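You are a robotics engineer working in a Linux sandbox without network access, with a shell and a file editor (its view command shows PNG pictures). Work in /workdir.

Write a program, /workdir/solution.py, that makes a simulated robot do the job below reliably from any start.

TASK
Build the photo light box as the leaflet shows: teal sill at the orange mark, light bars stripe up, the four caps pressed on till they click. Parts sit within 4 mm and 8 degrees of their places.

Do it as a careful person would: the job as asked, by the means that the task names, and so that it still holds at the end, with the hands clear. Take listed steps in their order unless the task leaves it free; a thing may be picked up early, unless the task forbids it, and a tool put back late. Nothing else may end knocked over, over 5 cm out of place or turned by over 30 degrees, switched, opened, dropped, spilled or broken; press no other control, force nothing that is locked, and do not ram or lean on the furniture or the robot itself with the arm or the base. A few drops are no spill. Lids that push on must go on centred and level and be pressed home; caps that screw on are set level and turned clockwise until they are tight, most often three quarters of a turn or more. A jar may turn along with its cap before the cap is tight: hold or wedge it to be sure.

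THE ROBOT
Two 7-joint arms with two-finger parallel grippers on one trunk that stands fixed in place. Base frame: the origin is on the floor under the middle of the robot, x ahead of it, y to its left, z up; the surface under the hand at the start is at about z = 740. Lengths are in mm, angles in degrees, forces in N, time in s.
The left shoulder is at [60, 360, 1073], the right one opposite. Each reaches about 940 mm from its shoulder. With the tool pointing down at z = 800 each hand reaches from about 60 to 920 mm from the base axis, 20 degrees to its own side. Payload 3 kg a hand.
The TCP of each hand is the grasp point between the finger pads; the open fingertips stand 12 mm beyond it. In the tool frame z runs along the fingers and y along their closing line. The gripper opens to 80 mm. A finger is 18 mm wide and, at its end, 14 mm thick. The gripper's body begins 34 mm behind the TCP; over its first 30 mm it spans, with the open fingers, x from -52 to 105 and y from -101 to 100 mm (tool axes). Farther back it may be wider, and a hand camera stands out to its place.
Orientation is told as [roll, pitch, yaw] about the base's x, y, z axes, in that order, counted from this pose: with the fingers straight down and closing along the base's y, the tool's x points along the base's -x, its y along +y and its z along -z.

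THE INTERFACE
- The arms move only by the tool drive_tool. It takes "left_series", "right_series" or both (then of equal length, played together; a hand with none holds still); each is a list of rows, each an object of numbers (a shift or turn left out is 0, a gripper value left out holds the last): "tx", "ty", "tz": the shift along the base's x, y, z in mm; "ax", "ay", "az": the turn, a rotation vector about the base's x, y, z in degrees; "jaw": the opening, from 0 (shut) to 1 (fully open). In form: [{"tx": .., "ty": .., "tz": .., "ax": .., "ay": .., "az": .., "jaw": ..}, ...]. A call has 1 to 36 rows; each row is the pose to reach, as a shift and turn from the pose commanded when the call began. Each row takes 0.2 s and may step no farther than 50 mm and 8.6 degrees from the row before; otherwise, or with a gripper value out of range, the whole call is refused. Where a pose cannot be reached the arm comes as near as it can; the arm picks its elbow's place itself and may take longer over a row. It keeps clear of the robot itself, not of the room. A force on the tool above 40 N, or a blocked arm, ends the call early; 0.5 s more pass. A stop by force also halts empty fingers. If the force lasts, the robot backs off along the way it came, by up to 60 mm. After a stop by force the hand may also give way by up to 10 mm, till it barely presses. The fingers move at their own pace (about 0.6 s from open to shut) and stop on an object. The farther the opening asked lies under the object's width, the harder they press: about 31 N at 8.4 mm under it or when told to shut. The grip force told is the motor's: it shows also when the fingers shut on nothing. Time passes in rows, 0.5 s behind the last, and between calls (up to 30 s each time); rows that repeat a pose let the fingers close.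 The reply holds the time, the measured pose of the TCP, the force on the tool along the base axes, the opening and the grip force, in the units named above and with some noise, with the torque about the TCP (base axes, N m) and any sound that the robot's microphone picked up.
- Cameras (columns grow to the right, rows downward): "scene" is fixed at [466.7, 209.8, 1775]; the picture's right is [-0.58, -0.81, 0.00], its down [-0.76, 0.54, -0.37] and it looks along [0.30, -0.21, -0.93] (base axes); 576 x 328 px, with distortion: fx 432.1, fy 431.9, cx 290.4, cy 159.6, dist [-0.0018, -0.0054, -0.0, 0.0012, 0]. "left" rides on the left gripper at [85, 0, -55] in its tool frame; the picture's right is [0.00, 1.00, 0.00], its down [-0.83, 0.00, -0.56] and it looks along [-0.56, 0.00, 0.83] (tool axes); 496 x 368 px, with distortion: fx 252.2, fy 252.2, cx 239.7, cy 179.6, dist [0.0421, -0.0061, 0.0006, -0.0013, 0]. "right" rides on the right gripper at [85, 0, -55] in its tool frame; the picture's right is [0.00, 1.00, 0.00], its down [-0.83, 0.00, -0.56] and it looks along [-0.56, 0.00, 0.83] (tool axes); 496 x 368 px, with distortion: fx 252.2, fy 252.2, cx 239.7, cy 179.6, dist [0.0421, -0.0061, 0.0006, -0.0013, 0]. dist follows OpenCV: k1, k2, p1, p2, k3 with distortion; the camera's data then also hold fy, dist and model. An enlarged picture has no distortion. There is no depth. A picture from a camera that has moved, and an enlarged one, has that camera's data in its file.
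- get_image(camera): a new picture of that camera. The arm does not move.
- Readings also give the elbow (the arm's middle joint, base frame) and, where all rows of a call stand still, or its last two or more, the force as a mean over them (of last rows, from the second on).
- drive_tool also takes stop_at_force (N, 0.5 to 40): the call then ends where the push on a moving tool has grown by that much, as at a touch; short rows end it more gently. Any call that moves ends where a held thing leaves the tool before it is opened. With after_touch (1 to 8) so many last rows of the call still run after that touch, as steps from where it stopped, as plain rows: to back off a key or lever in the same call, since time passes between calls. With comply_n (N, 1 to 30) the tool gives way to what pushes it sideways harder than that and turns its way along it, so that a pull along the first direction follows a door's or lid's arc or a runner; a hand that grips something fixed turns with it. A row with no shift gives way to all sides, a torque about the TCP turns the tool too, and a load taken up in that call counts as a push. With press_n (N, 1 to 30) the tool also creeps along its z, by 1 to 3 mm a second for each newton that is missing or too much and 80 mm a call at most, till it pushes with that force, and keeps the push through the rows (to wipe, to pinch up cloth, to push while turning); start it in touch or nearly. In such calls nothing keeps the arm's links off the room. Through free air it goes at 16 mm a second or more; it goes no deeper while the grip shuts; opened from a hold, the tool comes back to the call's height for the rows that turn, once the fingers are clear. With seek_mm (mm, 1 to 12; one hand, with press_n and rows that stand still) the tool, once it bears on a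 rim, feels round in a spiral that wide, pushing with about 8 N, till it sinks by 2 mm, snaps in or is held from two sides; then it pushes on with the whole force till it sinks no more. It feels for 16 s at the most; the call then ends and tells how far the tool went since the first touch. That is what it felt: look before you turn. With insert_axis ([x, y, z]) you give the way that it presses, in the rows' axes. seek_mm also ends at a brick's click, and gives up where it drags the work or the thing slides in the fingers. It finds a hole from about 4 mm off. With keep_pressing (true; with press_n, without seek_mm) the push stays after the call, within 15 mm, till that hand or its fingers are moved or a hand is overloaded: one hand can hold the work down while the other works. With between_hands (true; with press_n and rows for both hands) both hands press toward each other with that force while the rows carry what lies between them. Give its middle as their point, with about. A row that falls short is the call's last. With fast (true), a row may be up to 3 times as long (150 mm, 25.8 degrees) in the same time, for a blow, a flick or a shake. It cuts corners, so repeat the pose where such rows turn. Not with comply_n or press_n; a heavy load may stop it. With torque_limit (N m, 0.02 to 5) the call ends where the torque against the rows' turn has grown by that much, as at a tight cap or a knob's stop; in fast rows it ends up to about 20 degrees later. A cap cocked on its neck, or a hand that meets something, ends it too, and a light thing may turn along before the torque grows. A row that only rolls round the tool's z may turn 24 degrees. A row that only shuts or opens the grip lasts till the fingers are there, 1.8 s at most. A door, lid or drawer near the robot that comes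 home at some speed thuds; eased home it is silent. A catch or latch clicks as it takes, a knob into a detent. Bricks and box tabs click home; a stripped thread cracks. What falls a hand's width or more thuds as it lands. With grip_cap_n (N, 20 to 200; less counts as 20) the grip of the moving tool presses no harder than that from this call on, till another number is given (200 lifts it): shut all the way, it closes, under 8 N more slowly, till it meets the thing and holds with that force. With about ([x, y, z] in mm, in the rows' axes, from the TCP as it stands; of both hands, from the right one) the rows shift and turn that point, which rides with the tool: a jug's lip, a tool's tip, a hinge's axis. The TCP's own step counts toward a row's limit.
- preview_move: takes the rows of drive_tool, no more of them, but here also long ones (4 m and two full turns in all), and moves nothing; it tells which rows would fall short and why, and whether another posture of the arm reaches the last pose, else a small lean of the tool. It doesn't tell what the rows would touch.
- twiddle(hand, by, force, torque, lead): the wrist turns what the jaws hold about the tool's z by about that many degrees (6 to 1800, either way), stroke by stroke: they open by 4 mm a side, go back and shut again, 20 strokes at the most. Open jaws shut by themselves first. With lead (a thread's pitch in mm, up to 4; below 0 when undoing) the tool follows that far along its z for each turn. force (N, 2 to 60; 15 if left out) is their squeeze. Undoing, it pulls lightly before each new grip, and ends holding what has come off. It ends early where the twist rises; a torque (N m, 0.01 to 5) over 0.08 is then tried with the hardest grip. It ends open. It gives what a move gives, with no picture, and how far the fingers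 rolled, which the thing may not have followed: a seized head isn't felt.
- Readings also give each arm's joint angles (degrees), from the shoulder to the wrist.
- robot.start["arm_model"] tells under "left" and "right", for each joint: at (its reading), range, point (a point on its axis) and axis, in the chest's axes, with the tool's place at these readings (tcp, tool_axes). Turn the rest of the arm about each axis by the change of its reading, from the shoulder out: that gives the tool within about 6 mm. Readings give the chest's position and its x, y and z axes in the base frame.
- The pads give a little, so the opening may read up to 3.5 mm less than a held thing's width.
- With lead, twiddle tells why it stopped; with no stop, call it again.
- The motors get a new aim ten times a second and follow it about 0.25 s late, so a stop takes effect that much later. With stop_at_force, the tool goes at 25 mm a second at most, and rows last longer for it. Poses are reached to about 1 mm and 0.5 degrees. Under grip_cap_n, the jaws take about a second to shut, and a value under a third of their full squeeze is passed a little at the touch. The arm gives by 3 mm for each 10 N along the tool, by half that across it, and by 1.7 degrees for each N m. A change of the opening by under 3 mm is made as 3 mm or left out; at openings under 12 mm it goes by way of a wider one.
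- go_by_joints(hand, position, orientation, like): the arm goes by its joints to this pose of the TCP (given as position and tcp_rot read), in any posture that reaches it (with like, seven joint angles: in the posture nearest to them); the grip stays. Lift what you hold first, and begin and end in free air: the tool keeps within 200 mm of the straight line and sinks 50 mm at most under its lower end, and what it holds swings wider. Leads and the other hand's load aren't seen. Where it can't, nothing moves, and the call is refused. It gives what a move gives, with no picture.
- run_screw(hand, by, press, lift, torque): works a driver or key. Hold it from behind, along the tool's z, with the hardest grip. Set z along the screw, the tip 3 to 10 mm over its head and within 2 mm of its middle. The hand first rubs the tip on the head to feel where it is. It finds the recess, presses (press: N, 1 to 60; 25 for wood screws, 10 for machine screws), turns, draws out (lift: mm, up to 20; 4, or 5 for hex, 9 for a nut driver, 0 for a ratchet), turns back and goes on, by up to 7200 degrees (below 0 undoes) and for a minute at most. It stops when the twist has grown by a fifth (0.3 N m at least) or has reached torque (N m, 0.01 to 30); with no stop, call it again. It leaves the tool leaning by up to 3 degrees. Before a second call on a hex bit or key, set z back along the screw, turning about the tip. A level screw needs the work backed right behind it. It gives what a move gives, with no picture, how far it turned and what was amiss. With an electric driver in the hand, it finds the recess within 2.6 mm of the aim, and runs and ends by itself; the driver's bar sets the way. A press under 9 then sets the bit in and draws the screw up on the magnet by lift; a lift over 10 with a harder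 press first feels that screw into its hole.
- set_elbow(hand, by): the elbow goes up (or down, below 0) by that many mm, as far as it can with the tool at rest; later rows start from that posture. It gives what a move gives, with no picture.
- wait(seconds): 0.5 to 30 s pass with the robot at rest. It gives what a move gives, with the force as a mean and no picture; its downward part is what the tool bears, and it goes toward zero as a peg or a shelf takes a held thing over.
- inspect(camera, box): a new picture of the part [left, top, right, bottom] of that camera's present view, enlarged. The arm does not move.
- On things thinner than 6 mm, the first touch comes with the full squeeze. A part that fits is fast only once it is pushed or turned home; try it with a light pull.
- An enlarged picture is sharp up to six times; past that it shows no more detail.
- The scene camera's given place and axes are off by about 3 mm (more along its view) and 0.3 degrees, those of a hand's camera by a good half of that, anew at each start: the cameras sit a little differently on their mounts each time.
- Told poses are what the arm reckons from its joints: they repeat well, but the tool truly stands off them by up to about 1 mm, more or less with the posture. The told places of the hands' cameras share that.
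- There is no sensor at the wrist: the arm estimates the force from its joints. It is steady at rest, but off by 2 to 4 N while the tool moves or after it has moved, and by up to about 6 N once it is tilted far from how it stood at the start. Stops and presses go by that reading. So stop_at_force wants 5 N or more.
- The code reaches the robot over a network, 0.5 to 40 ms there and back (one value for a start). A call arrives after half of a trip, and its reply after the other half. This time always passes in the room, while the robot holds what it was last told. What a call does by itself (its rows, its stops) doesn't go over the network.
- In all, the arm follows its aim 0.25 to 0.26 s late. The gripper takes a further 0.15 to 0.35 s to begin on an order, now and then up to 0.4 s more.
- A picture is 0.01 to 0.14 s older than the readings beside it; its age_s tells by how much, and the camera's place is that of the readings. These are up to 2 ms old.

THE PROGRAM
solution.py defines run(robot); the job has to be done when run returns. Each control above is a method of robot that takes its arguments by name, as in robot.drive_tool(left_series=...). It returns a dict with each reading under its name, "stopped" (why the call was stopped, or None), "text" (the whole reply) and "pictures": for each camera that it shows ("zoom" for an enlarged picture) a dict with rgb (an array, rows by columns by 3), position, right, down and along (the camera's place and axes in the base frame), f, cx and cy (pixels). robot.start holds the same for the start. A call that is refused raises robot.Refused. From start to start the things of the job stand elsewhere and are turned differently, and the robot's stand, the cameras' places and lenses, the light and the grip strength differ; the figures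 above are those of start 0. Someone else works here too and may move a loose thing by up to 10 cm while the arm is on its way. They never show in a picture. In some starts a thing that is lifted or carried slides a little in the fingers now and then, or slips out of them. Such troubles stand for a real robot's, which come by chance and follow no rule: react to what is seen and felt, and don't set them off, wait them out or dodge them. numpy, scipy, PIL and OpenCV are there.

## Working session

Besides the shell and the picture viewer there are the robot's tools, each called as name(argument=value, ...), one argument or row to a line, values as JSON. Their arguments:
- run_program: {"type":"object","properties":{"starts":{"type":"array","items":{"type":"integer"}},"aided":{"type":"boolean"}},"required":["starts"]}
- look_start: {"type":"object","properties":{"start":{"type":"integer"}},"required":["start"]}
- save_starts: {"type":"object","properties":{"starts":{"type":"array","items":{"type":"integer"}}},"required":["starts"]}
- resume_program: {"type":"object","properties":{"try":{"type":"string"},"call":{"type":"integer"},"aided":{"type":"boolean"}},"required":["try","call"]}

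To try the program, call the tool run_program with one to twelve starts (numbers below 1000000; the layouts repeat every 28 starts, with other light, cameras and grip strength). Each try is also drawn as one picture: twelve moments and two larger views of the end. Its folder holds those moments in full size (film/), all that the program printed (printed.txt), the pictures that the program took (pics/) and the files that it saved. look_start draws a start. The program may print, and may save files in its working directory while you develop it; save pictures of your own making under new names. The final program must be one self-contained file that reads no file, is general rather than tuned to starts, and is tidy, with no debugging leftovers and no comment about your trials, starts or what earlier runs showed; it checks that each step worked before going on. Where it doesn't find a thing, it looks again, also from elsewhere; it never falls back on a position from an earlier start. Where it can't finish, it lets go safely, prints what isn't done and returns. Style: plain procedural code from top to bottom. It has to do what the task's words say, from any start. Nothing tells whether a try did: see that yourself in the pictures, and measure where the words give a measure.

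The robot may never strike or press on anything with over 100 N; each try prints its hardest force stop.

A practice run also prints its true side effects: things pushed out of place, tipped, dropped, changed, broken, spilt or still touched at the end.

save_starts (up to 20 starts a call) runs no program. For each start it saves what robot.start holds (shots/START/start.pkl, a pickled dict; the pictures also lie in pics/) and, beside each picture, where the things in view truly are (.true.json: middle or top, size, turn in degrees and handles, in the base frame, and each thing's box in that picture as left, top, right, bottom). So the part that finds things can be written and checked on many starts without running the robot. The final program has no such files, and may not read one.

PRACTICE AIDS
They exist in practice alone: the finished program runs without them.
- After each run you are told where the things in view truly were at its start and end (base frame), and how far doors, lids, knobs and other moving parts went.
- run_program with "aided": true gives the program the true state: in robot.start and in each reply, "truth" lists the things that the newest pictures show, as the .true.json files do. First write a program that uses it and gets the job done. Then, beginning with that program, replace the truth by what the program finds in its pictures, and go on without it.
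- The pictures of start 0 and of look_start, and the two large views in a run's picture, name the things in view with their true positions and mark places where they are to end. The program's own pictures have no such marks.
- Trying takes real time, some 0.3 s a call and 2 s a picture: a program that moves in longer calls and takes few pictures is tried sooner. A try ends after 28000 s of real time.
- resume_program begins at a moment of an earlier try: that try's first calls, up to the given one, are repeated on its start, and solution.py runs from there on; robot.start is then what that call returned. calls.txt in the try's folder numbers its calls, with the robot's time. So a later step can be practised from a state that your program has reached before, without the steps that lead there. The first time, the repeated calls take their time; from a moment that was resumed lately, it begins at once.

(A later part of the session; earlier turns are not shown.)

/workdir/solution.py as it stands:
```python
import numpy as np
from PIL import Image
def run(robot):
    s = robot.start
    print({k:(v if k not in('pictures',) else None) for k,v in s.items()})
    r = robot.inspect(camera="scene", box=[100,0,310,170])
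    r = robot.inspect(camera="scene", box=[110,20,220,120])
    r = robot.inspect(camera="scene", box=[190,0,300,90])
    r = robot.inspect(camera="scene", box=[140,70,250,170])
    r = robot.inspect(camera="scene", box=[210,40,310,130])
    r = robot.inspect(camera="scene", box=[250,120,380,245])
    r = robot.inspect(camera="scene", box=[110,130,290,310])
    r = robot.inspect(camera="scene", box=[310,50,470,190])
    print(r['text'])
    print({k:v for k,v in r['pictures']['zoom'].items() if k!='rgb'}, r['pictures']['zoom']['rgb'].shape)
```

View /workdir/m.png

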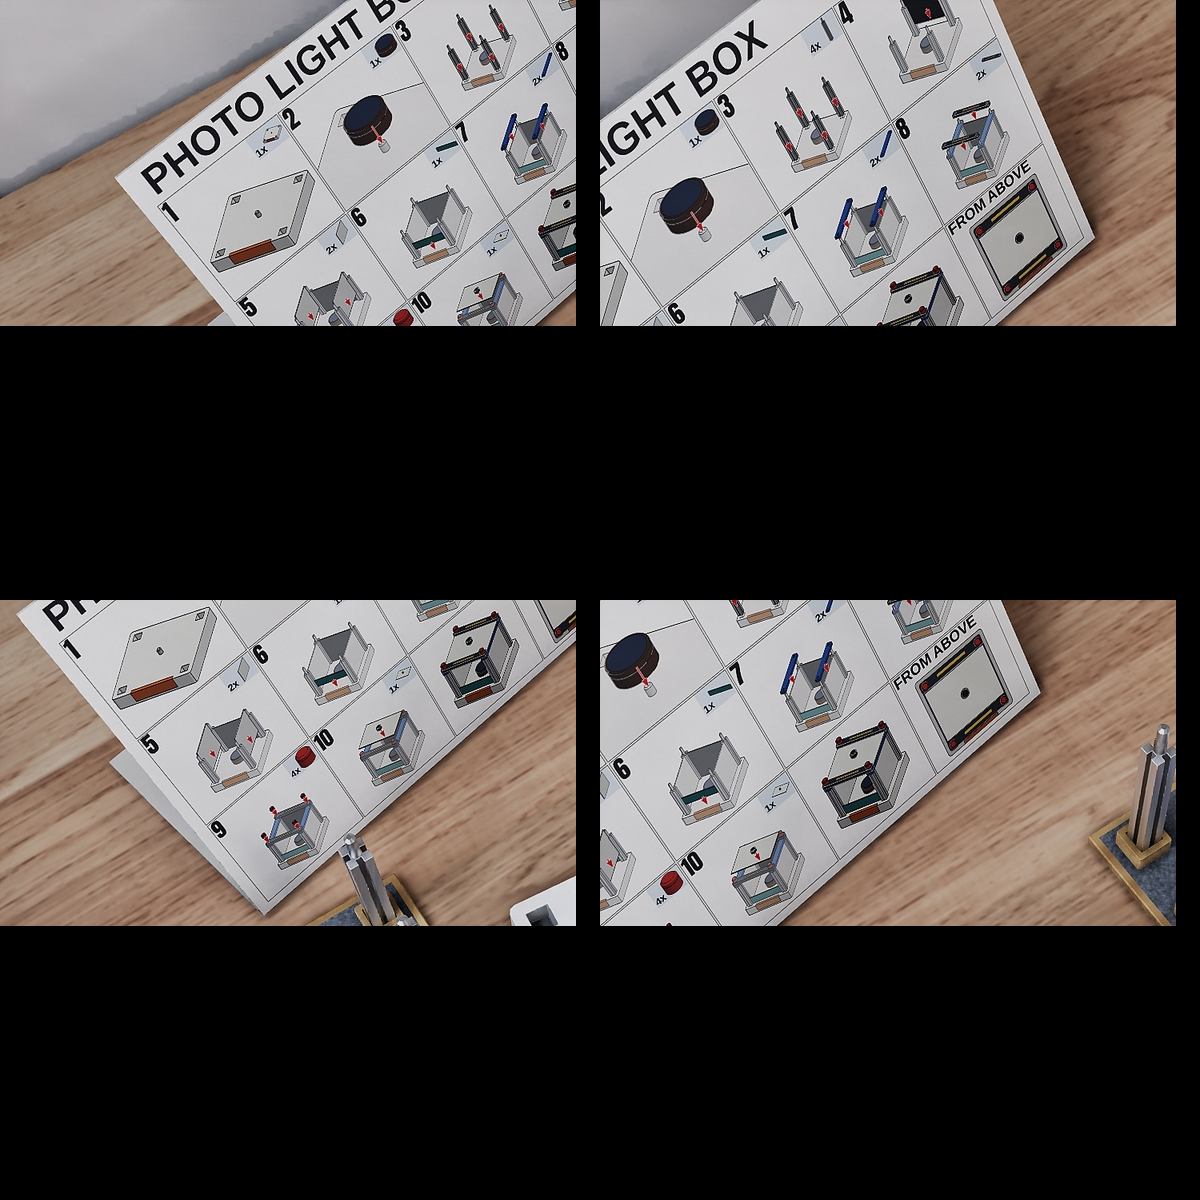

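View /workdir/m2.png

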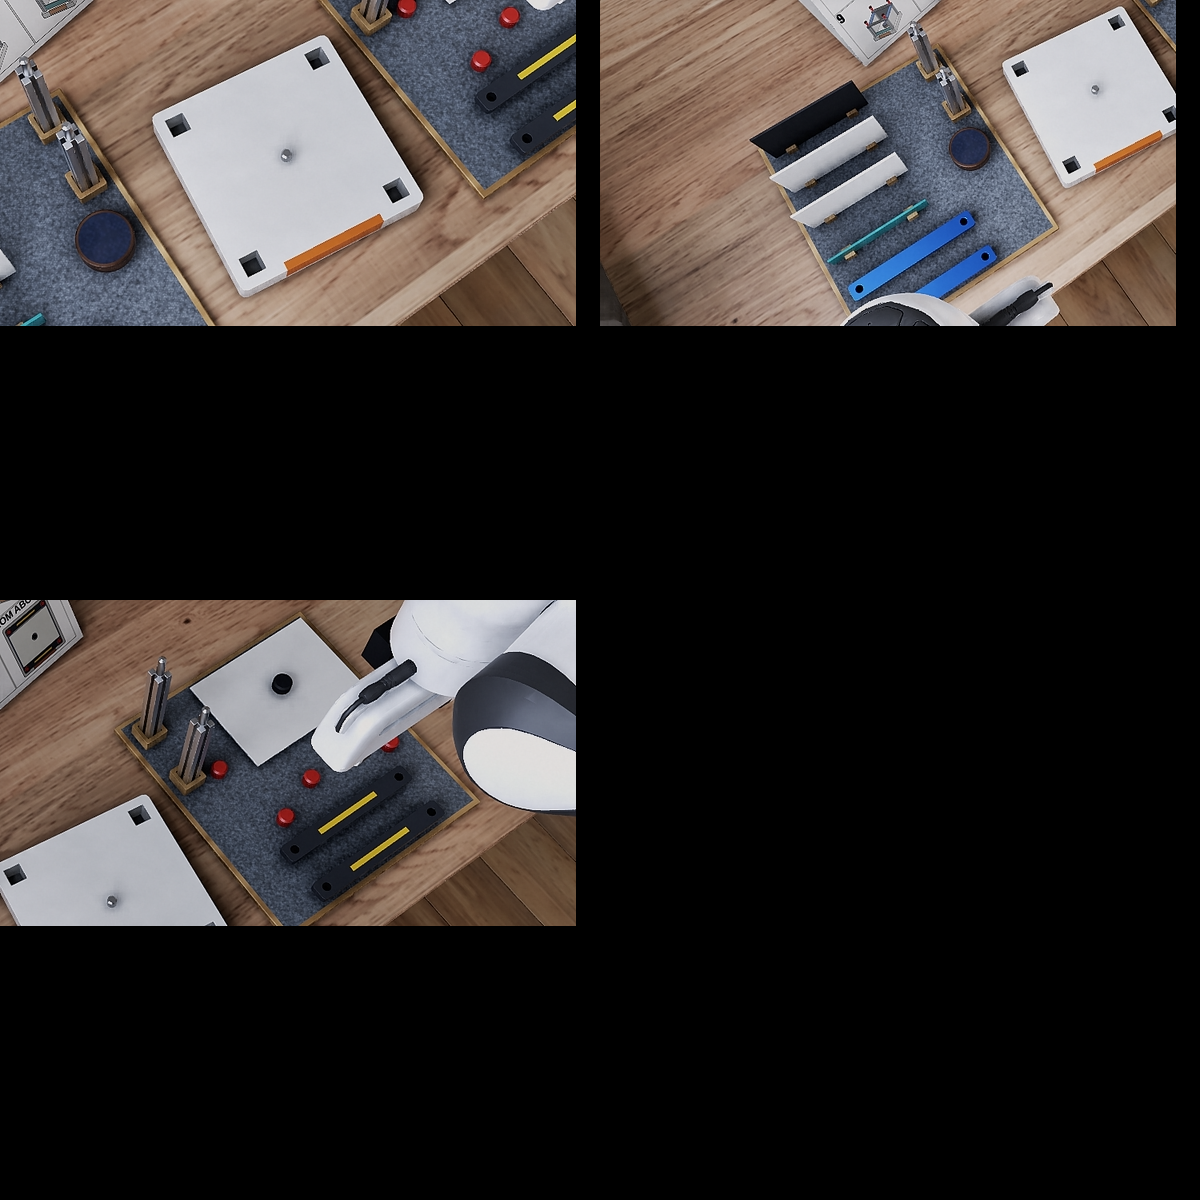

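```bash
cd /workdir; python3 -c "
from PIL import Image
import pickle
for part in range(2):
  W=Image.new('RGB',(576*3,328*4))
  for k in range(10):
    s=pickle.load(open(f'shots/{k+10*part}/start.pkl','rb'))
    W.paste(Image.fromarray(s['pictures']['scene']['rgb']),((k%3)*576,(k//3)*328))
  W.save(f'm{part}.png')
import json
for k in range(20):
    s=pickle.load(open(f'shots/{k}/start.pkl','rb'))
    T={}
    for c in ['scene','left','right']:
        for t in json.load(open(f'shots/{k}/pics/000_{c}.true.json'))['things']:
            T[(t['name'],tuple(t['centre']))]=t
    print('---',k, s['left_position'],s['right_position'], s['chest position'], s['pictures']['scene']['position'], s['pictures']['scene']['f'])
    print('; '.join(f\"{t['name'].split()[-1]} {[int(x) for x in t['centre']]} {int(t['yaw'])}\" for _,t in sorted(T.items())))
"
```

```text
--- 0 [510.0, 279.9, 1054.8] [636.1, -264.0, 1033.8] [0.2, 0.1, 1072.9] [ 466.7  209.8 1775. ] 432.1
panel [880, 291, 800] -92; cap [772, -233, 755] -12; panel [770, 295, 800] -92; panel [825, 293, 800] -92; roof [812, -355, 761] -90; sill [718, 296, 762] -92; post [785, -198, 827] -90; post [802, 126, 827] -92; post [855, -198, 827] -90; post [872, 124, 827] -92; bar [595, -310, 761] -90; bar [647, -310, 761] -90; base [710, -37, 762] -98; plinth [743, 143, 759] 163; rail [617, 279, 760] -92; rail [669, 277, 760] -92
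--- 1 [481.4, 218.3, 1042.4] [476.7, -196.5, 994.3] [-0.0, 0.1, 1073.1] [ 410.5 -828.6 1390.2] 347.0
panel [852, 257, 800] -96; cap [724, -300, 755] -151; panel [742, 269, 800] -96; panel [797, 263, 800] -96; roof [785, -410, 761] -91; sill [691, 275, 762] -96; post [762, -252, 827] -91; post [762, 99, 827] -96; post [831, 92, 827] -96; post [832, -254, 827] -91; bar [569, -360, 761] -91; bar [621, -361, 761] -91; base [746, -94, 762] -93; plinth [694, 134, 759] 72; rail [589, 265, 760] -96; rail [641, 259, 760] -96
--- 2 [474.4, 239.5, 1080.6] [639.0, -194.8, 1037.0] [-0.0, 0.1, 1072.8] [ 530.1  478.1 1646.2] 393.5
panel [859, 248, 800] -85; cap [816, -268, 755] 20; panel [749, 238, 800] -85; panel [804, 243, 800] -85; roof [816, -416, 761] -86; sill [697, 234, 762] -85; post [779, -261, 827] -86; post [802, 75, 827] -85; post [849, -256, 827] -86; post [871, 81, 827] -85; bar [597, -385, 761] -86; bar [649, -381, 761] -86; base [696, -91, 762] -92; plinth [724, 110, 759] -58; rail [600, 204, 760] -85; rail [651, 208, 760] -85
--- 3 [514.3, 176.3, 1024.9] [602.1, -230.0, 1022.7] [-0.1, -0.0, 1073.2] [ 415.7 -819.2 1442.4] 340.7
panel [873, 249, 800] -90; cap [753, -303, 755] 2; panel [763, 249, 800] -90; panel [818, 249, 800] -90; roof [806, -420, 761] -84; sill [711, 249, 762] -90; post [762, -267, 827] -84; post [802, 82, 827] -90; post [832, -259, 827] -84; post [872, 82, 827] -90; bar [585, -399, 761] -84; bar [637, -393, 761] -84; base [700, -91, 762] -99; plinth [722, 94, 759] -90; rail [611, 228, 760] -90; rail [663, 228, 760] -90
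--- 4 [503.4, 213.4, 1003.3] [512.8, -238.0, 1031.7] [-0.1, -0.1, 1072.9] [ 397.5 -795.4 1430.4] 343.9
panel [869, 239, 800] -94; cap [753, -284, 755] -142; panel [760, 247, 800] -94; panel [815, 243, 800] -94; roof [812, -405, 761] -90; sill [708, 250, 762] -94; post [785, -248, 827] -90; post [786, 77, 827] -94; post [855, -248, 827] -90; post [856, 73, 827] -94; bar [595, -360, 761] -90; bar [647, -360, 761] -90; base [709, -96, 762] -89; plinth [569, 108, 757] -92; rail [606, 236, 760] -94; rail [658, 232, 760] -94
--- 5 [391.2, 550.6, 1047.2] [466.8, -463.8, 1025.4] [-0.1, -0.1, 1073.0] [ 761.  -453.5 1796.9] 425.2
panel [518, 710, 800] -51; cap [798, 246, 755] -46; panel [434, 640, 800] -51; panel [476, 675, 800] -51; roof [932, 205, 761] -50; sill [393, 607, 762] -51; post [569, 535, 827] -51; post [623, 580, 827] -51; post [810, 307, 827] -50; post [863, 352, 827] -50; bar [737, 99, 761] -50; bar [777, 132, 761] -50; base [649, 391, 762] -40; plinth [500, 494, 759] -51; rail [330, 527, 760] -51; rail [370, 560, 760] -51
--- 6 [598.7, 340.8, 1013.5] [521.7, -131.8, 1080.1] [-0.2, 0.0, 1073.0] [ 342.7 -679.9 1470.2] 347.6
panel [906, 303, 800] -93; cap [792, -197, 755] 179; panel [797, 309, 800] -93; panel [852, 306, 800] -93; roof [862, -355, 761] -90; sill [745, 312, 762] -93; post [825, 140, 827] -93; post [835, -198, 827] -90; post [895, 136, 827] -93; post [905, -198, 827] -90; bar [645, -310, 761] -90; bar [697, -310, 761] -90; base [745, -36, 762] 82; plinth [746, 156, 759] -93; rail [643, 296, 760] -93; rail [695, 294, 760] -93
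--- 7 [584.6, 207.0, 1048.2] [589.8, -184.9, 1065.7] [-0.2, -0.1, 1073.0] [ 479.6 -196.  1807.4] 359.2
panel [848, 237, 800] -96; cap [725, -279, 755] 95; panel [739, 248, 800] -96; panel [793, 242, 800] -96; roof [810, -418, 761] -91; sill [687, 253, 762] -96; post [759, 78, 827] -96; post [786, -261, 827] -91; post [829, 71, 827] -96; post [856, -262, 827] -91; bar [594, -369, 761] -91; bar [646, -370, 761] -91; base [764, -91, 762] -92; plinth [578, 97, 759] 112; rail [585, 242, 760] -96; rail [637, 237, 760] -96
--- 8 [563.3, 292.2, 1033.0] [558.3, -163.9, 1083.8] [0.2, -0.0, 1073.1] [ 498.7   98.1 1819.4] 449.3
panel [908, 297, 800] -96; cap [752, -240, 755] 60; panel [798, 308, 800] -96; panel [853, 303, 800] -96; roof [850, -358, 761] -87; sill [746, 314, 762] -96; post [816, -202, 827] -87; post [819, 138, 827] -96; post [886, -199, 827] -87; post [889, 131, 827] -96; bar [631, -323, 761] -87; bar [683, -320, 761] -87; base [757, -50, 762] -85; plinth [676, 154, 759] 60; rail [645, 303, 760] -96; rail [696, 298, 760] -96
--- 9 [507.3, 169.1, 1027.6] [649.5, -202.0, 1020.1] [0.0, 0.0, 1072.9] [ 541.2  484.3 1657. ] 402.0
panel [875, 239, 800] -88; cap [708, -292, 755] -91; panel [765, 235, 800] -88; panel [820, 237, 800] -88; roof [794, -486, 757] -85; sill [713, 233, 762] -88; post [776, -249, 827] -91; post [809, 70, 827] -88; post [846, -251, 827] -91; post [879, 72, 827] -88; bar [583, -356, 761] -91; bar [635, -358, 761] -91; base [758, -90, 762] 88; plinth [591, 69, 757] 59; rail [614, 208, 760] -88; rail [666, 210, 760] -88
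--- 10 [516.9, 384.5, 1096.6] [674.8, -144.0, 1013.1] [0.1, -0.1, 1072.8] [ 327.6 -108.5 1777.3] 449.3
panel [863, 360, 800] -96; cap [703, -210, 755] -22; panel [754, 371, 800] -96; panel [809, 365, 800] -96; roof [803, -318, 761] -87; sill [702, 377, 762] -96; post [768, -163, 827] -87; post [774, 201, 827] -96; post [838, -159, 827] -87; post [844, 194, 827] -96; bar [584, -285, 761] -87; bar [636, -282, 761] -87; base [690, 20, 762] -94; plinth [563, 236, 758] 74; rail [601, 366, 760] -96; rail [652, 361, 760] -96
--- 11 [606.8, 224.1, 1063.8] [540.3, -225.7, 1056.8] [0.0, 0.1, 1072.9] [ 428.8 -805.7 1503.5] 326.2
panel [877, 200, 800] -95; cap [708, -318, 755] -90; panel [767, 208, 800] -95; panel [822, 204, 800] -95; roof [818, -463, 761] -90; sill [715, 212, 762] -95; post [791, -306, 827] -90; post [792, 39, 827] -95; post [861, -305, 827] -90; post [862, 33, 827] -95; bar [601, -418, 761] -90; bar [653, -418, 761] -90; base [753, -151, 762] -92; plinth [575, 65, 757] 37; rail [614, 199, 760] -95; rail [666, 195, 760] -95
--- 12 [463.1, 345.8, 1008.6] [622.9, -109.1, 1071.9] [0.0, -0.1, 1072.9] [ 191.1 -617.7 1414.2] 390.5
panel [868, 360, 800] -99; cap [792, -200, 755] 19; panel [759, 377, 800] -99; panel [813, 368, 800] -99; roof [809, -319, 761] -86; sill [707, 385, 762] -99; post [771, 206, 827] -99; post [772, -164, 827] -86; post [840, 195, 827] -99; post [842, -159, 827] -86; bar [589, -288, 761] -86; bar [641, -284, 761] -86; base [749, 10, 762] -87; plinth [650, 228, 759] 52; rail [605, 379, 760] -99; rail [657, 371, 760] -99
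--- 13 [558.6, 185.3, 1078.2] [532.2, -259.4, 1093.9] [-0.1, 0.2, 1073.1] [  47.5 -775.1 1191.4] 449.3
panel [851, 234, 800] -90; cap [714, -277, 755] -159; panel [741, 234, 800] -90; panel [796, 234, 800] -90; roof [795, -423, 761] -88; sill [689, 234, 762] -90; post [762, -267, 827] -88; post [779, 67, 827] -90; post [832, -265, 827] -88; post [849, 67, 827] -90; bar [576, -386, 761] -88; bar [628, -384, 761] -88; base [689, -89, 762] -97; plinth [719, 116, 759] -158; rail [589, 213, 760] -90; rail [641, 213, 760] -90
--- 14 [486.9, 287.5, 991.4] [481.6, -186.4, 1089.7] [0.0, 0.0, 1072.9] [ 511.1  -35.3 1852.5] 449.3
panel [865, 310, 800] -97; cap [675, -222, 755] -91; panel [756, 323, 800] -97; panel [810, 317, 800] -97; roof [804, -367, 761] -85; sill [704, 330, 762] -97; post [764, -212, 827] -85; post [773, 153, 827] -97; post [834, -207, 827] -85; post [842, 144, 827] -97; bar [584, -340, 761] -85; bar [636, -336, 761] -85; base [717, -42, 762] -82; plinth [678, 171, 759] 21; rail [602, 321, 760] -97; rail [654, 315, 760] -97
--- 15 [457.6, 252.9, 1090.9] [591.1, -275.7, 1008.3] [-0.1, -0.0, 1073.1] [ 417.5 -368.2 2123.7] 437.6
panel [868, 242, 800] -95; cap [729, -292, 755] -57; panel [759, 252, 800] -95; panel [814, 247, 800] -95; roof [812, -405, 761] -90; sill [707, 257, 762] -95; post [781, 82, 827] -95; post [785, -248, 827] -90; post [850, 76, 827] -95; post [855, -248, 827] -90; bar [595, -360, 761] -90; bar [647, -360, 761] -90; base [714, -84, 762] -83; plinth [725, 87, 759] 84; rail [605, 246, 760] -95; rail [657, 241, 760] -95
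--- 16 [530.4, 251.9, 1000.1] [631.0, -299.5, 1029.5] [0.0, 0.1, 1073.0] [ -21.2 -975.7 1546.7] 449.3
panel [872, 192, 800] -97; cap [746, -321, 755] -61; panel [763, 205, 800] -97; panel [817, 199, 800] -97; roof [812, -455, 761] -90; sill [711, 211, 762] -97; post [781, 35, 827] -97; post [785, -298, 827] -90; post [850, 27, 827] -97; post [855, -298, 827] -90; bar [595, -410, 761] -90; bar [647, -410, 761] -90; base [744, -142, 762] -100; plinth [703, 56, 759] -97; rail [609, 202, 760] -97; rail [661, 196, 760] -97
--- 17 [553.9, 203.4, 1093.3] [496.0, -156.3, 1082.4] [-0.0, -0.1, 1072.9] [ 513.2 -848.5 1515.2] 319.2
panel [860, 241, 800] -92; cap [696, -285, 755] -87; panel [750, 244, 800] -92; panel [805, 242, 800] -92; roof [804, -469, 758] -85; sill [698, 246, 762] -92; post [778, -269, 827] -87; post [782, 76, 827] -92; post [848, -265, 827] -87; post [852, 74, 827] -92; bar [595, -391, 761] -87; bar [647, -388, 761] -87; base [672, -95, 762] 99; plinth [568, 94, 758] 155; rail [597, 228, 760] -92; rail [649, 226, 760] -92
--- 18 [522.1, 266.9, 1037.1] [533.4, -112.6, 1041.8] [0.0, 0.1, 1072.9] [ 535.7  598.2 1606.3] 373.5
panel [899, 332, 800] -90; cap [775, -177, 755] -101; panel [789, 332, 800] -90; panel [844, 332, 800] -90; roof [858, -384, 758] 102; sill [737, 332, 762] -90; post [816, -164, 827] -85; post [828, 165, 827] -90; post [886, -158, 827] -85; post [898, 165, 827] -90; bar [636, -291, 761] -85; bar [688, -286, 761] -85; base [740, 8, 762] -87; plinth [748, 177, 759] -90; rail [637, 310, 760] -90; rail [689, 310, 760] -90
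--- 19 [476.2, 258.0, 1041.4] [558.5, -173.5, 1097.1] [-0.0, 0.1, 1073.0] [ 529.9  557.9 1622.7] 378.1
panel [857, 285, 800] -90; cap [749, -234, 755] 60; panel [747, 285, 800] -90; panel [802, 285, 800] -90; roof [818, -433, 758] -75; sill [695, 285, 762] -90; post [785, 118, 827] -90; post [787, -205, 827] -90; post [855, 118, 827] -90; post [857, -205, 827] -90; bar [597, -317, 761] -90; bar [649, -317, 761] -90; base [707, -42, 762] -95; plinth [714, 172, 759] 91; rail [595, 264, 760] -90; rail [647, 264, 760] -90
```

View /workdir/m0.png

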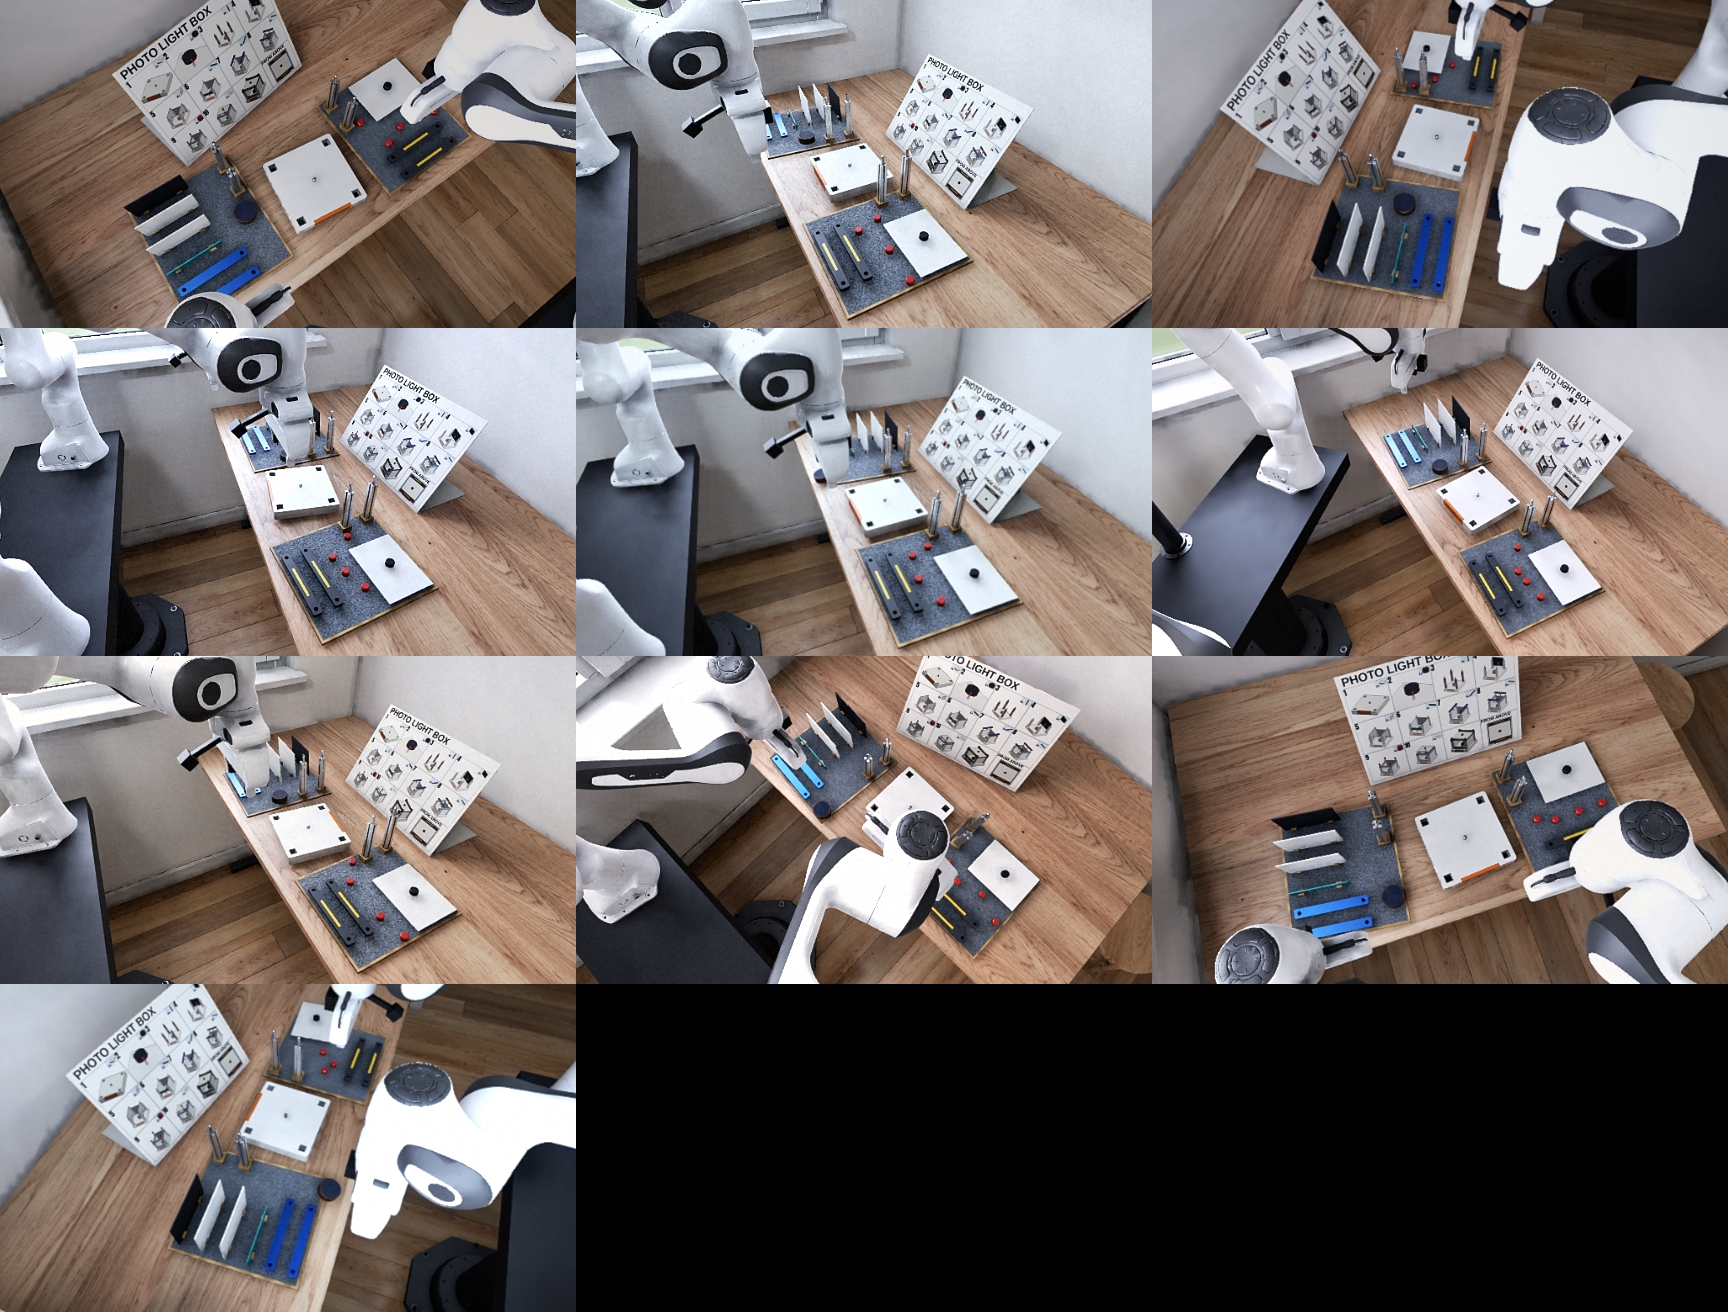

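View /workdir/m1.png

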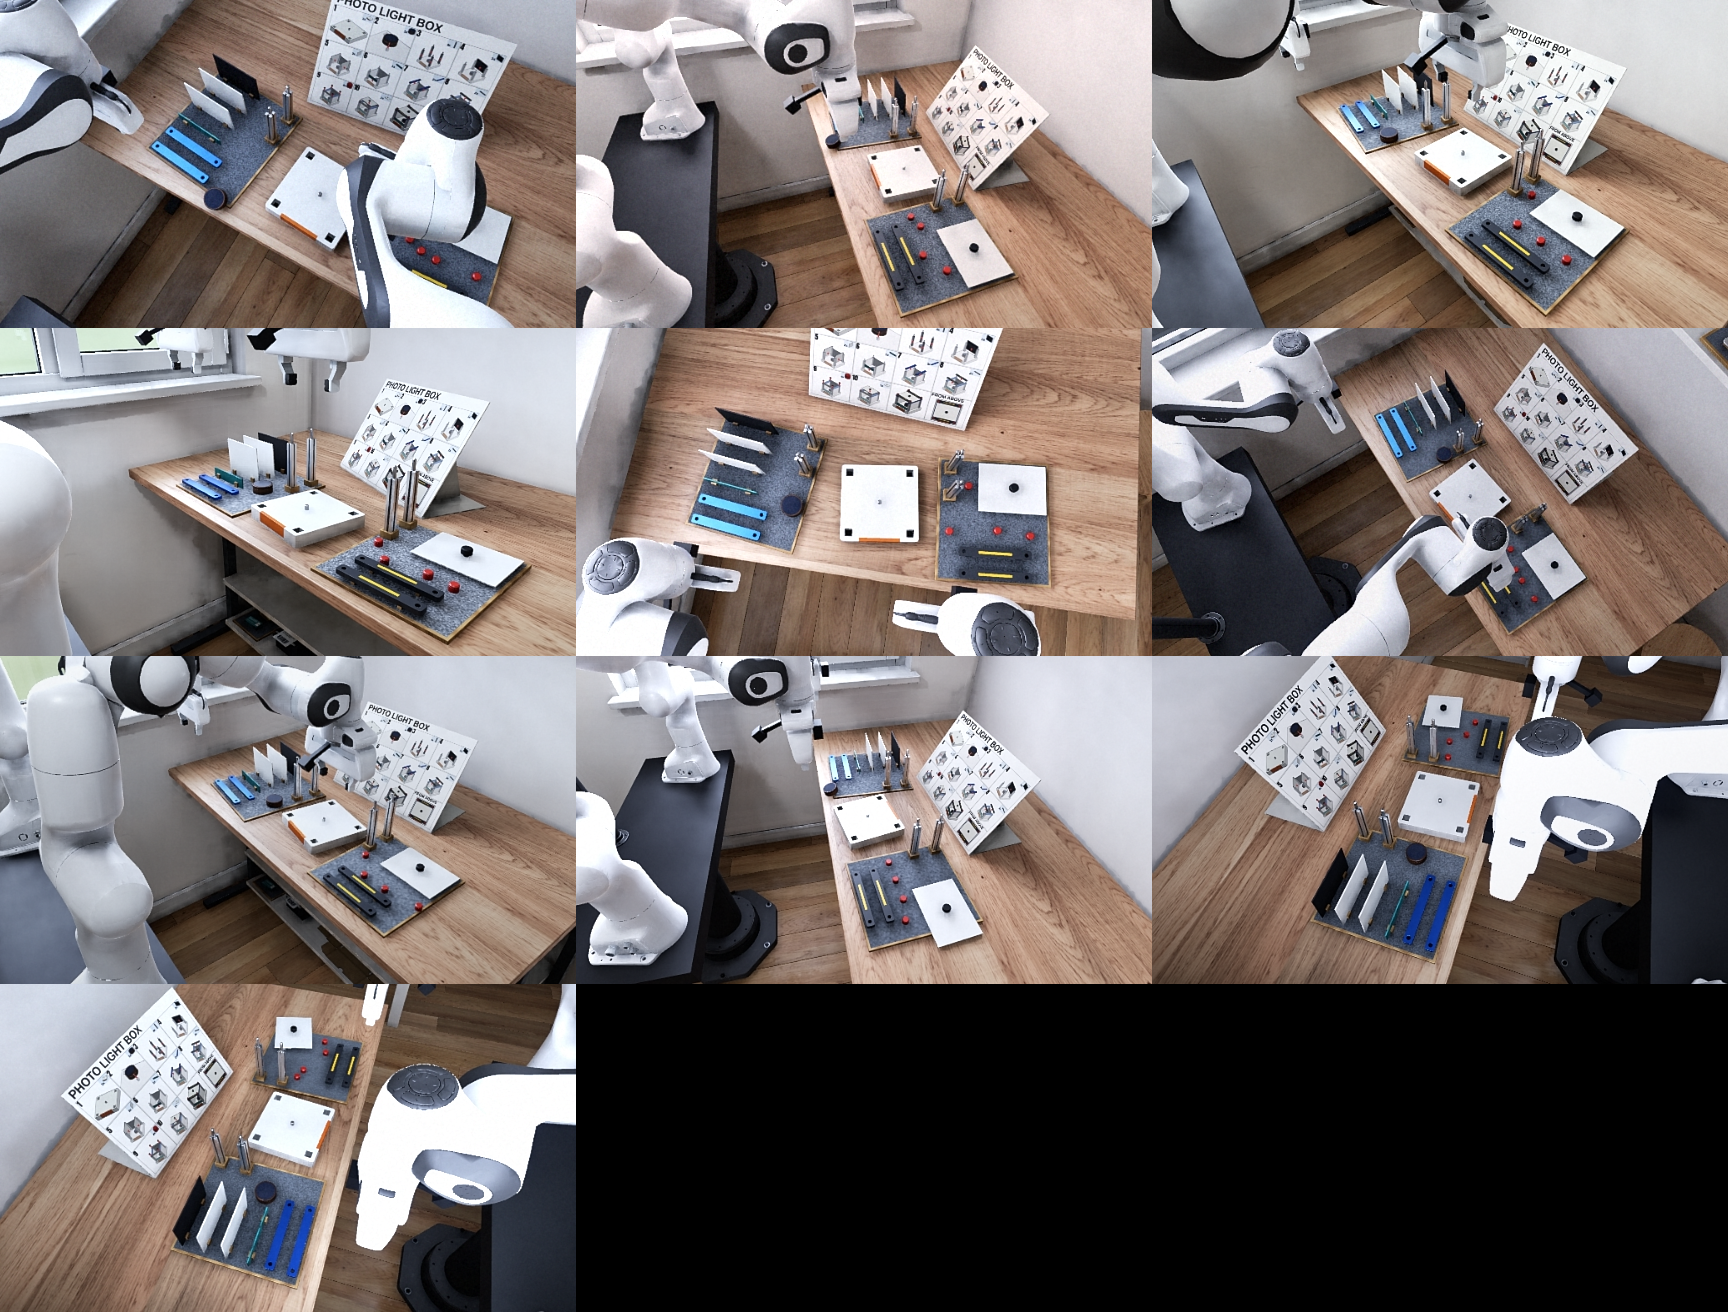

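```bash
mkdir -p /workdir/dev; cd /workdir; cat > dev/mini.py <<'EOF'
import numpy as np, time, pickle
from scipy.spatial.transform import Rotation as Rot
R0 = np.diag([-1.0, 1.0, -1.0])
S = {}
def rot(yaw=0, pitch=0, roll=0):
    return Rot.from_euler('xyz', [roll, pitch, yaw], degrees=True).as_matrix() @ R0
def pose(h):
    r = S['r']
    a = r[h+'_tcp_rot']
    return np.array(r[h+'_position']), rot(a[2], a[1], a[0])
def go(robot, h, p, R, jaw=None, step=40, **kw):
    p0, Ra = pose(h)
    d = np.array(p) - p0
    w = Rot.from_matrix(R @ Ra.T).as_rotvec(degrees=True)
    n = max(1, int(np.ceil(max(np.linalg.norm(d)/step, np.linalg.norm(w)/8))))
    rows = []
    for i in range(1, n+1):
        t = i/n
        row = dict(zip(('tx','ty','tz','ax','ay','az'), map(float, np.r_[d*t, w*t])))
        if jaw is not None: row['jaw'] = jaw
        rows.append(row)
    t0=time.time()
    S['r'] = r = robot.drive_tool(**{h+'_series': rows}, **kw)
    print('go', h, np.round(p,1), r[h+'_position'], r[h+'_tcp_rot'], r[h+'_force'], r['stopped'], list(r['pictures'].keys()), round(time.time()-t0,2))
    return r
def campose(target, dist, yaw, tilt):
    # tool pose whose camera looks at target from dist; tilt: angle of view from vertical
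    R = rot(yaw, 34-tilt)
    along = R @ np.array([-0.56,0,0.83]); along/=np.linalg.norm(along)
    return np.array(target) - along*dist - R @ np.array([85,0,-55.]), R
def zoom(robot, h, k, cx=240, cy=180):
    w, hh = 496/k/2, 368/k/2
    return robot.inspect(camera=h, box=[int(cx-w), int(cy-hh), int(cx+w), int(cy+hh)])
EOF
cat dev/mini.py > solution.py; cat >> solution.py <<'EOF'
def run(robot):
    S['r'] = robot.start
    h='left'
    go(robot,'right',[500,-400,1080],rot())
    p,R = campose([1040,20,880],330,0,60)
    r=go(robot,h,p,R)
    print(r['text'])
    robot.get_image(camera=h)
    for cx in (130,240,350):
        for cy in (100,180,260):
            zoom(robot,h,3.5,cx,cy)
    go(robot,h,[700,100,1050],rot())
    for tgt,d,yaw,tilt,k in [([802,126,895],200,0,34,5),([802,126,895],200,0,5,6),([802,126,830],220,0,50,1.5),([802,126,755],260,0,45,6),([743,143,760],200,0,45,3),([718,296,762],200,0,34,2),([770,295,800],220,0,45,1.5),([669,277,760],200,0,34,1.8),([669,201,760],200,0,20,6),([710,-37,770],280,0,5,1.2),([710,-37,775],200,0,45,6),([645,48,770],200,0,30,5)]:
        p,R = campose(tgt,d,yaw,tilt)
        go(robot,h,p,R)
        zoom(robot,h,k)
    go(robot,h,[500,400,1080],rot())
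    h='right'
    for tgt,d,yaw,tilt,k in [([647,-310,765],200,0,34,1.8),([647,-234,765],200,0,34,6),([772,-233,755],220,0,45,6),([812,-355,760],220,0,45,1.5),([812,-355,765],220,0,45,6)]:
        p,R = campose(tgt,d,yaw,tilt)
        go(robot,h,p,R)
        zoom(robot,h,k)
EOF
cat > dev/mont.py <<'EOF'
import sys
from PIL import Image, ImageDraw
out, cols = sys.argv[1], int(sys.argv[2])
fs = sys.argv[3:]
ims=[Image.open(f).convert('RGB') for f in fs]
w=max(i.size[0] for i in ims); h=max(i.size[1] for i in ims)
W=Image.new('RGB',(w*cols,h*((len(ims)+cols-1)//cols)))
for k,i in enumerate(ims):
    ImageDraw.Draw(i).text((3,3),fs[k].split('/')[-1],fill=(255,0,255))
    W.paste(i,((k%cols)*w,(k//cols)*h))
W.save(out)
EOF
```

```text
(no output)
```

run_program(
  starts=[0],
)

```text
start 0: the program ran to its end; ended at 31 s after 48 calls; force stops 0; side effects: none; picture: runs/003_start0/film.png
truly, at the start (base frame, mm): light box base middle [710.0, -37.0, 762.0], turned -98.0 degrees; show plinth middle [743.0, 143.0, 759.0], turned 163.0 degrees; grooved post middle [872.0, 124.0, 827.0], turned -92.0 degrees; grooved post middle [855.0, -198.0, 827.0], turned -90.0 degrees; grooved post middle [802.0, 126.0, 827.0], turned -92.0 degrees; grooved post middle [785.0, -198.0, 827.0], turned -90.0 degrees; backdrop panel middle [880.0, 291.0, 800.0], turned -92.0 degrees; diffuser panel middle [825.0, 293.0, 800.0], turned -92.0 degrees; diffuser panel middle [770.0, 295.0, 800.0], turned -92.0 degrees; front sill middle [718.0, 296.0, 762.0], turned -92.0 degrees; side rail middle [669.0, 277.0, 760.0], turned -92.0 degrees; light bar middle [647.0, -310.0, 761.0], turned -90.0 degrees; side rail middle [617.0, 279.0, 760.0], turned -92.0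 degrees; light bar middle [595.0, -310.0, 761.0], turned -90.0 degrees; diffuser roof middle [812.0, -355.0, 761.0], turned -90.0 degrees; corner cap middle [772.0, -233.0, 755.0], turned -12.0 degrees
truly, at the end (base frame, mm): light box base middle [710.0, -37.0, 762.0], turned -98.0 degrees; show plinth middle [743.0, 143.0, 759.0], turned 163.0 degrees; grooved post middle [872.0, 124.0, 827.0], turned -92.0 degrees; grooved post middle [855.0, -198.0, 827.0], turned -90.0 degrees; grooved post middle [802.0, 126.0, 827.0], turned -92.0 degrees; grooved post middle [785.0, -198.0, 827.0], turned -90.0 degrees; backdrop panel middle [880.0, 291.0, 800.0], turned -92.0 degrees; diffuser panel middle [825.0, 293.0, 800.0], turned -92.0 degrees; diffuser panel middle [770.0, 295.0, 800.0], turned -92.0 degrees; front sill middle [718.0, 296.0, 762.0], turned -92.0 degrees; side rail middle [669.0, 277.0, 760.0], turned -92.0 degrees; light bar middle [647.0, -310.0, 761.0], turned -90.0 degrees; side rail middle [617.0, 279.0, 760.0], turned -92.0 degrees; light bar middle [595.0, -310.0, 761.0], turned -90.0 degrees; diffuser roof middle [812.0, -355.0, 761.0], turned -90.0 degrees; corner cap middle [772.0, -233.0, 755.0], turned -12.0 degrees
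.11, -0.3]
left_grip_width: 80.0
left_grip_force: 0.1
left_joint angles: [22.3, 55.5, 5.8, 46.5, -18.9, 55.3, 32.2]
left_elbow: [341.0, 236.0, 1183.9]
right_position: [499.9, -400.2, 1080.0]
right_tcp_rot: [0.0, 0.0, -0.1]
right_force: [-0.3, 1.3, -1.0]
right_wrist_torque: [-0.05, -0.09, 0.1]
right_grip_width: 80.0
right_grip_force: 0.1
right_joint angles: [-1.6, -18.7, -3.4, 137.3, -1.2, 61.4, -4.1]
right_elbow: [37.1, -363.9, 1398.9]
left joints allow a turn about the tool's z of: [250.0, -90.0]
chest position: [0.3, 0.0, 1072.9]
chest axes: [[1.0, -0.0001, 0.0], [0.0001, 1.0, 0.0], [0.0, 0.0, 1.0]]
go left [ 700  100 1050] [700.8, 99.8, 1049.9] [-0.3, -0.3, 0.0] [1.1, -1.1, -0.1] None [] 0.31
go left [ 775.1  126.  1005.8] [775.0, 126.5, 1006.6] [0.1, 0.3, -0.1] [-0.2, -0.6, 1.6] None [] 0.4
go left [ 832.2  126.  1004.9] [788.6, 126.6, 1005.1] [0.3, 7.5, 0.3] [0.5, -0.3, 0.4] None [] 0.3
go left [730.3 126.  942. ] [730.9, 126.1, 943.0] [0.1, -16.2, -0.2] [0.1, 0.0, 1.8] None [] 0.37
go left [712.1 126.  901.1] [711.3, 125.8, 900.6] [0.1, -10.8, -0.1] [1.2, -0.6, 1.8] None [] 0.22
go left [695.5 143.  863.6] [695.5, 142.9, 863.0] [-0.2, -11.2, -0.1] [-0.2, -0.8, 2.2] None [] 0.21
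go left [691.1 296.  872.8] [691.7, 296.0, 873.6] [-0.4, 0.2, -0.3] [0.1, -0.2, 1.6] None [] 0.28
go left [708.3 295.  917.8] [707.2, 295.2, 917.8] [0.3, -11.1, 0.3] [-0.7, -0.2, 0.1] None [] 0.21
go left [642.1 277.  870.8] [641.9, 276.6, 870.3] [0.3, -0.1, 0.3] [1.2, 0.1, 1.1] None [] 0.25
go left [669.7 201.  874. ] [669.8, 201.7, 874.2] [-0.2, 14.5, 0.0] [0.2, 1.3, 1.3] None [] 0.25
go left [733.2 -37.  959.6] [711.0, 47.8, 928.9] [-0.2, 23.4, -0.4] [0.6, -1.0, 0.3] None [] 0.43
go left [662.5 -37.  878.6] [662.4, -36.6, 879.5] [-0.2, -11.0, 0.5] [1.9, -0.1, 0.9] None [] 0.4
go left [625.9  48.  882.4] [626.1, 47.6, 881.7] [0.1, 3.9, -0.2] [1.2, -0.5, 1.7] None [] 0.25
go left [ 500  400 1080] [499.9, 400.7, 1080.1] [-0.4, 0.2, -0.2] [0.8, -0.5, -1.2] None [] 0.53
go right [ 620.1 -310.   875.8] [619.6, -309.6, 875.8] [0.0, 0.1, 0.0] [-1.3, 0.1, -1.2] None [] 0.39
go right [ 620.1 -234.   875.8] [620.3, -234.5, 876.4] [-0.2, 0.0, -0.1] [-0.6, 0.1, 0.5] None [] 0.2
go right [ 710.3 -233.   872.8] [710.6, -233.6, 873.0] [0.1, -11.1, -0.1] [-1.2, 1.2, -1.9] None [] 0.23
go right [ 750.3 -355.   877.8] [750.4, -354.2, 877.7] [0.2, -10.9, 0.3] [-2.1, 2.1, -0.6] None [] 0.29
go right [ 750.3 -355.   882.8] [749.7, -355.2, 882.5] [0.1, -11.0, -0.3] [0.0, -0.9, -1.1] None [] 0.17
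```

```bash
cd /workdir; head -20 runs/003_start0/printed.txt; ls runs/003_start0/pics | grep png | tr '\n' ' '; cd runs/003_start0/pics; python3 ../../../dev/mont.py /workdir/m.png 3 $(ls *zoom.png | head -9); python3 ../../../dev/mont.py /workdir/m1.png 3 $(ls *zoom.png | tail -n +10 | head -9); python3 ../../../dev/mont.py /workdir/m2.png 3 $(ls *zoom.png | tail -n +19)
```

```text
go right [ 500 -400 1080] [499.4, -399.3, 1079.6] [0.1, -0.2, 0.0] [-0.1, 1.3, -0.2] None [] 0.33
go left [ 854.7   20.  1032.8] [853.4, 19.7, 1032.9] [0.1, -26.1, 0.0] [-2.5, -0.3, 0.7] None [] 0.55
time: 4.5
left_position: [853.4, 19.7, 1032.9]
left_tcp_rot: [0.1, -26.1, 0.0]
left_force: [-2.5, -0.3, 0.7]
left_wrist_torque: [0.09, -0.11, -0.3]
left_grip_width: 80.0
left_grip_force: 0.1
left_joint angles: [22.3, 55.5, 5.8, 46.5, -18.9, 55.3, 32.2]
left_elbow: [341.0, 236.0, 1183.9]
right_position: [499.9, -400.2, 1080.0]
right_tcp_rot: [0.0, 0.0, -0.1]
right_force: [-0.3, 1.3, -1.0]
right_wrist_torque: [-0.05, -0.09, 0.1]
right_grip_width: 80.0
right_grip_force: 0.1
right_joint angles: [-1.6, -18.7, -3.4, 137.3, -1.2, 61.4, -4.1]
right_elbow: [37.1, -363.9, 1398.9]
left joints allow a turn about the tool's z of: [250.0, -90.0]
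000_left.png 000_right.png 000_scene.png 003_left.png 004_zoom.png 005_zoom.png 006_zoom.png 007_zoom.png 008_zoom.png 009_zoom.png 010_zoom.png 011_zoom.png 012_zoom.png 016_zoom.png 018_zoom.png 020_zoom.png 023_zoom.png 025_zoom.png 027_zoom.png 029_zoom.png 031_zoom.png 034_zoom.png 036_zoom.png 038_zoom.png 041_zoom.png 044_zoom.png 047_zoom.png 049_zoom.png 051_zoom.png 053_zoom.png 
```

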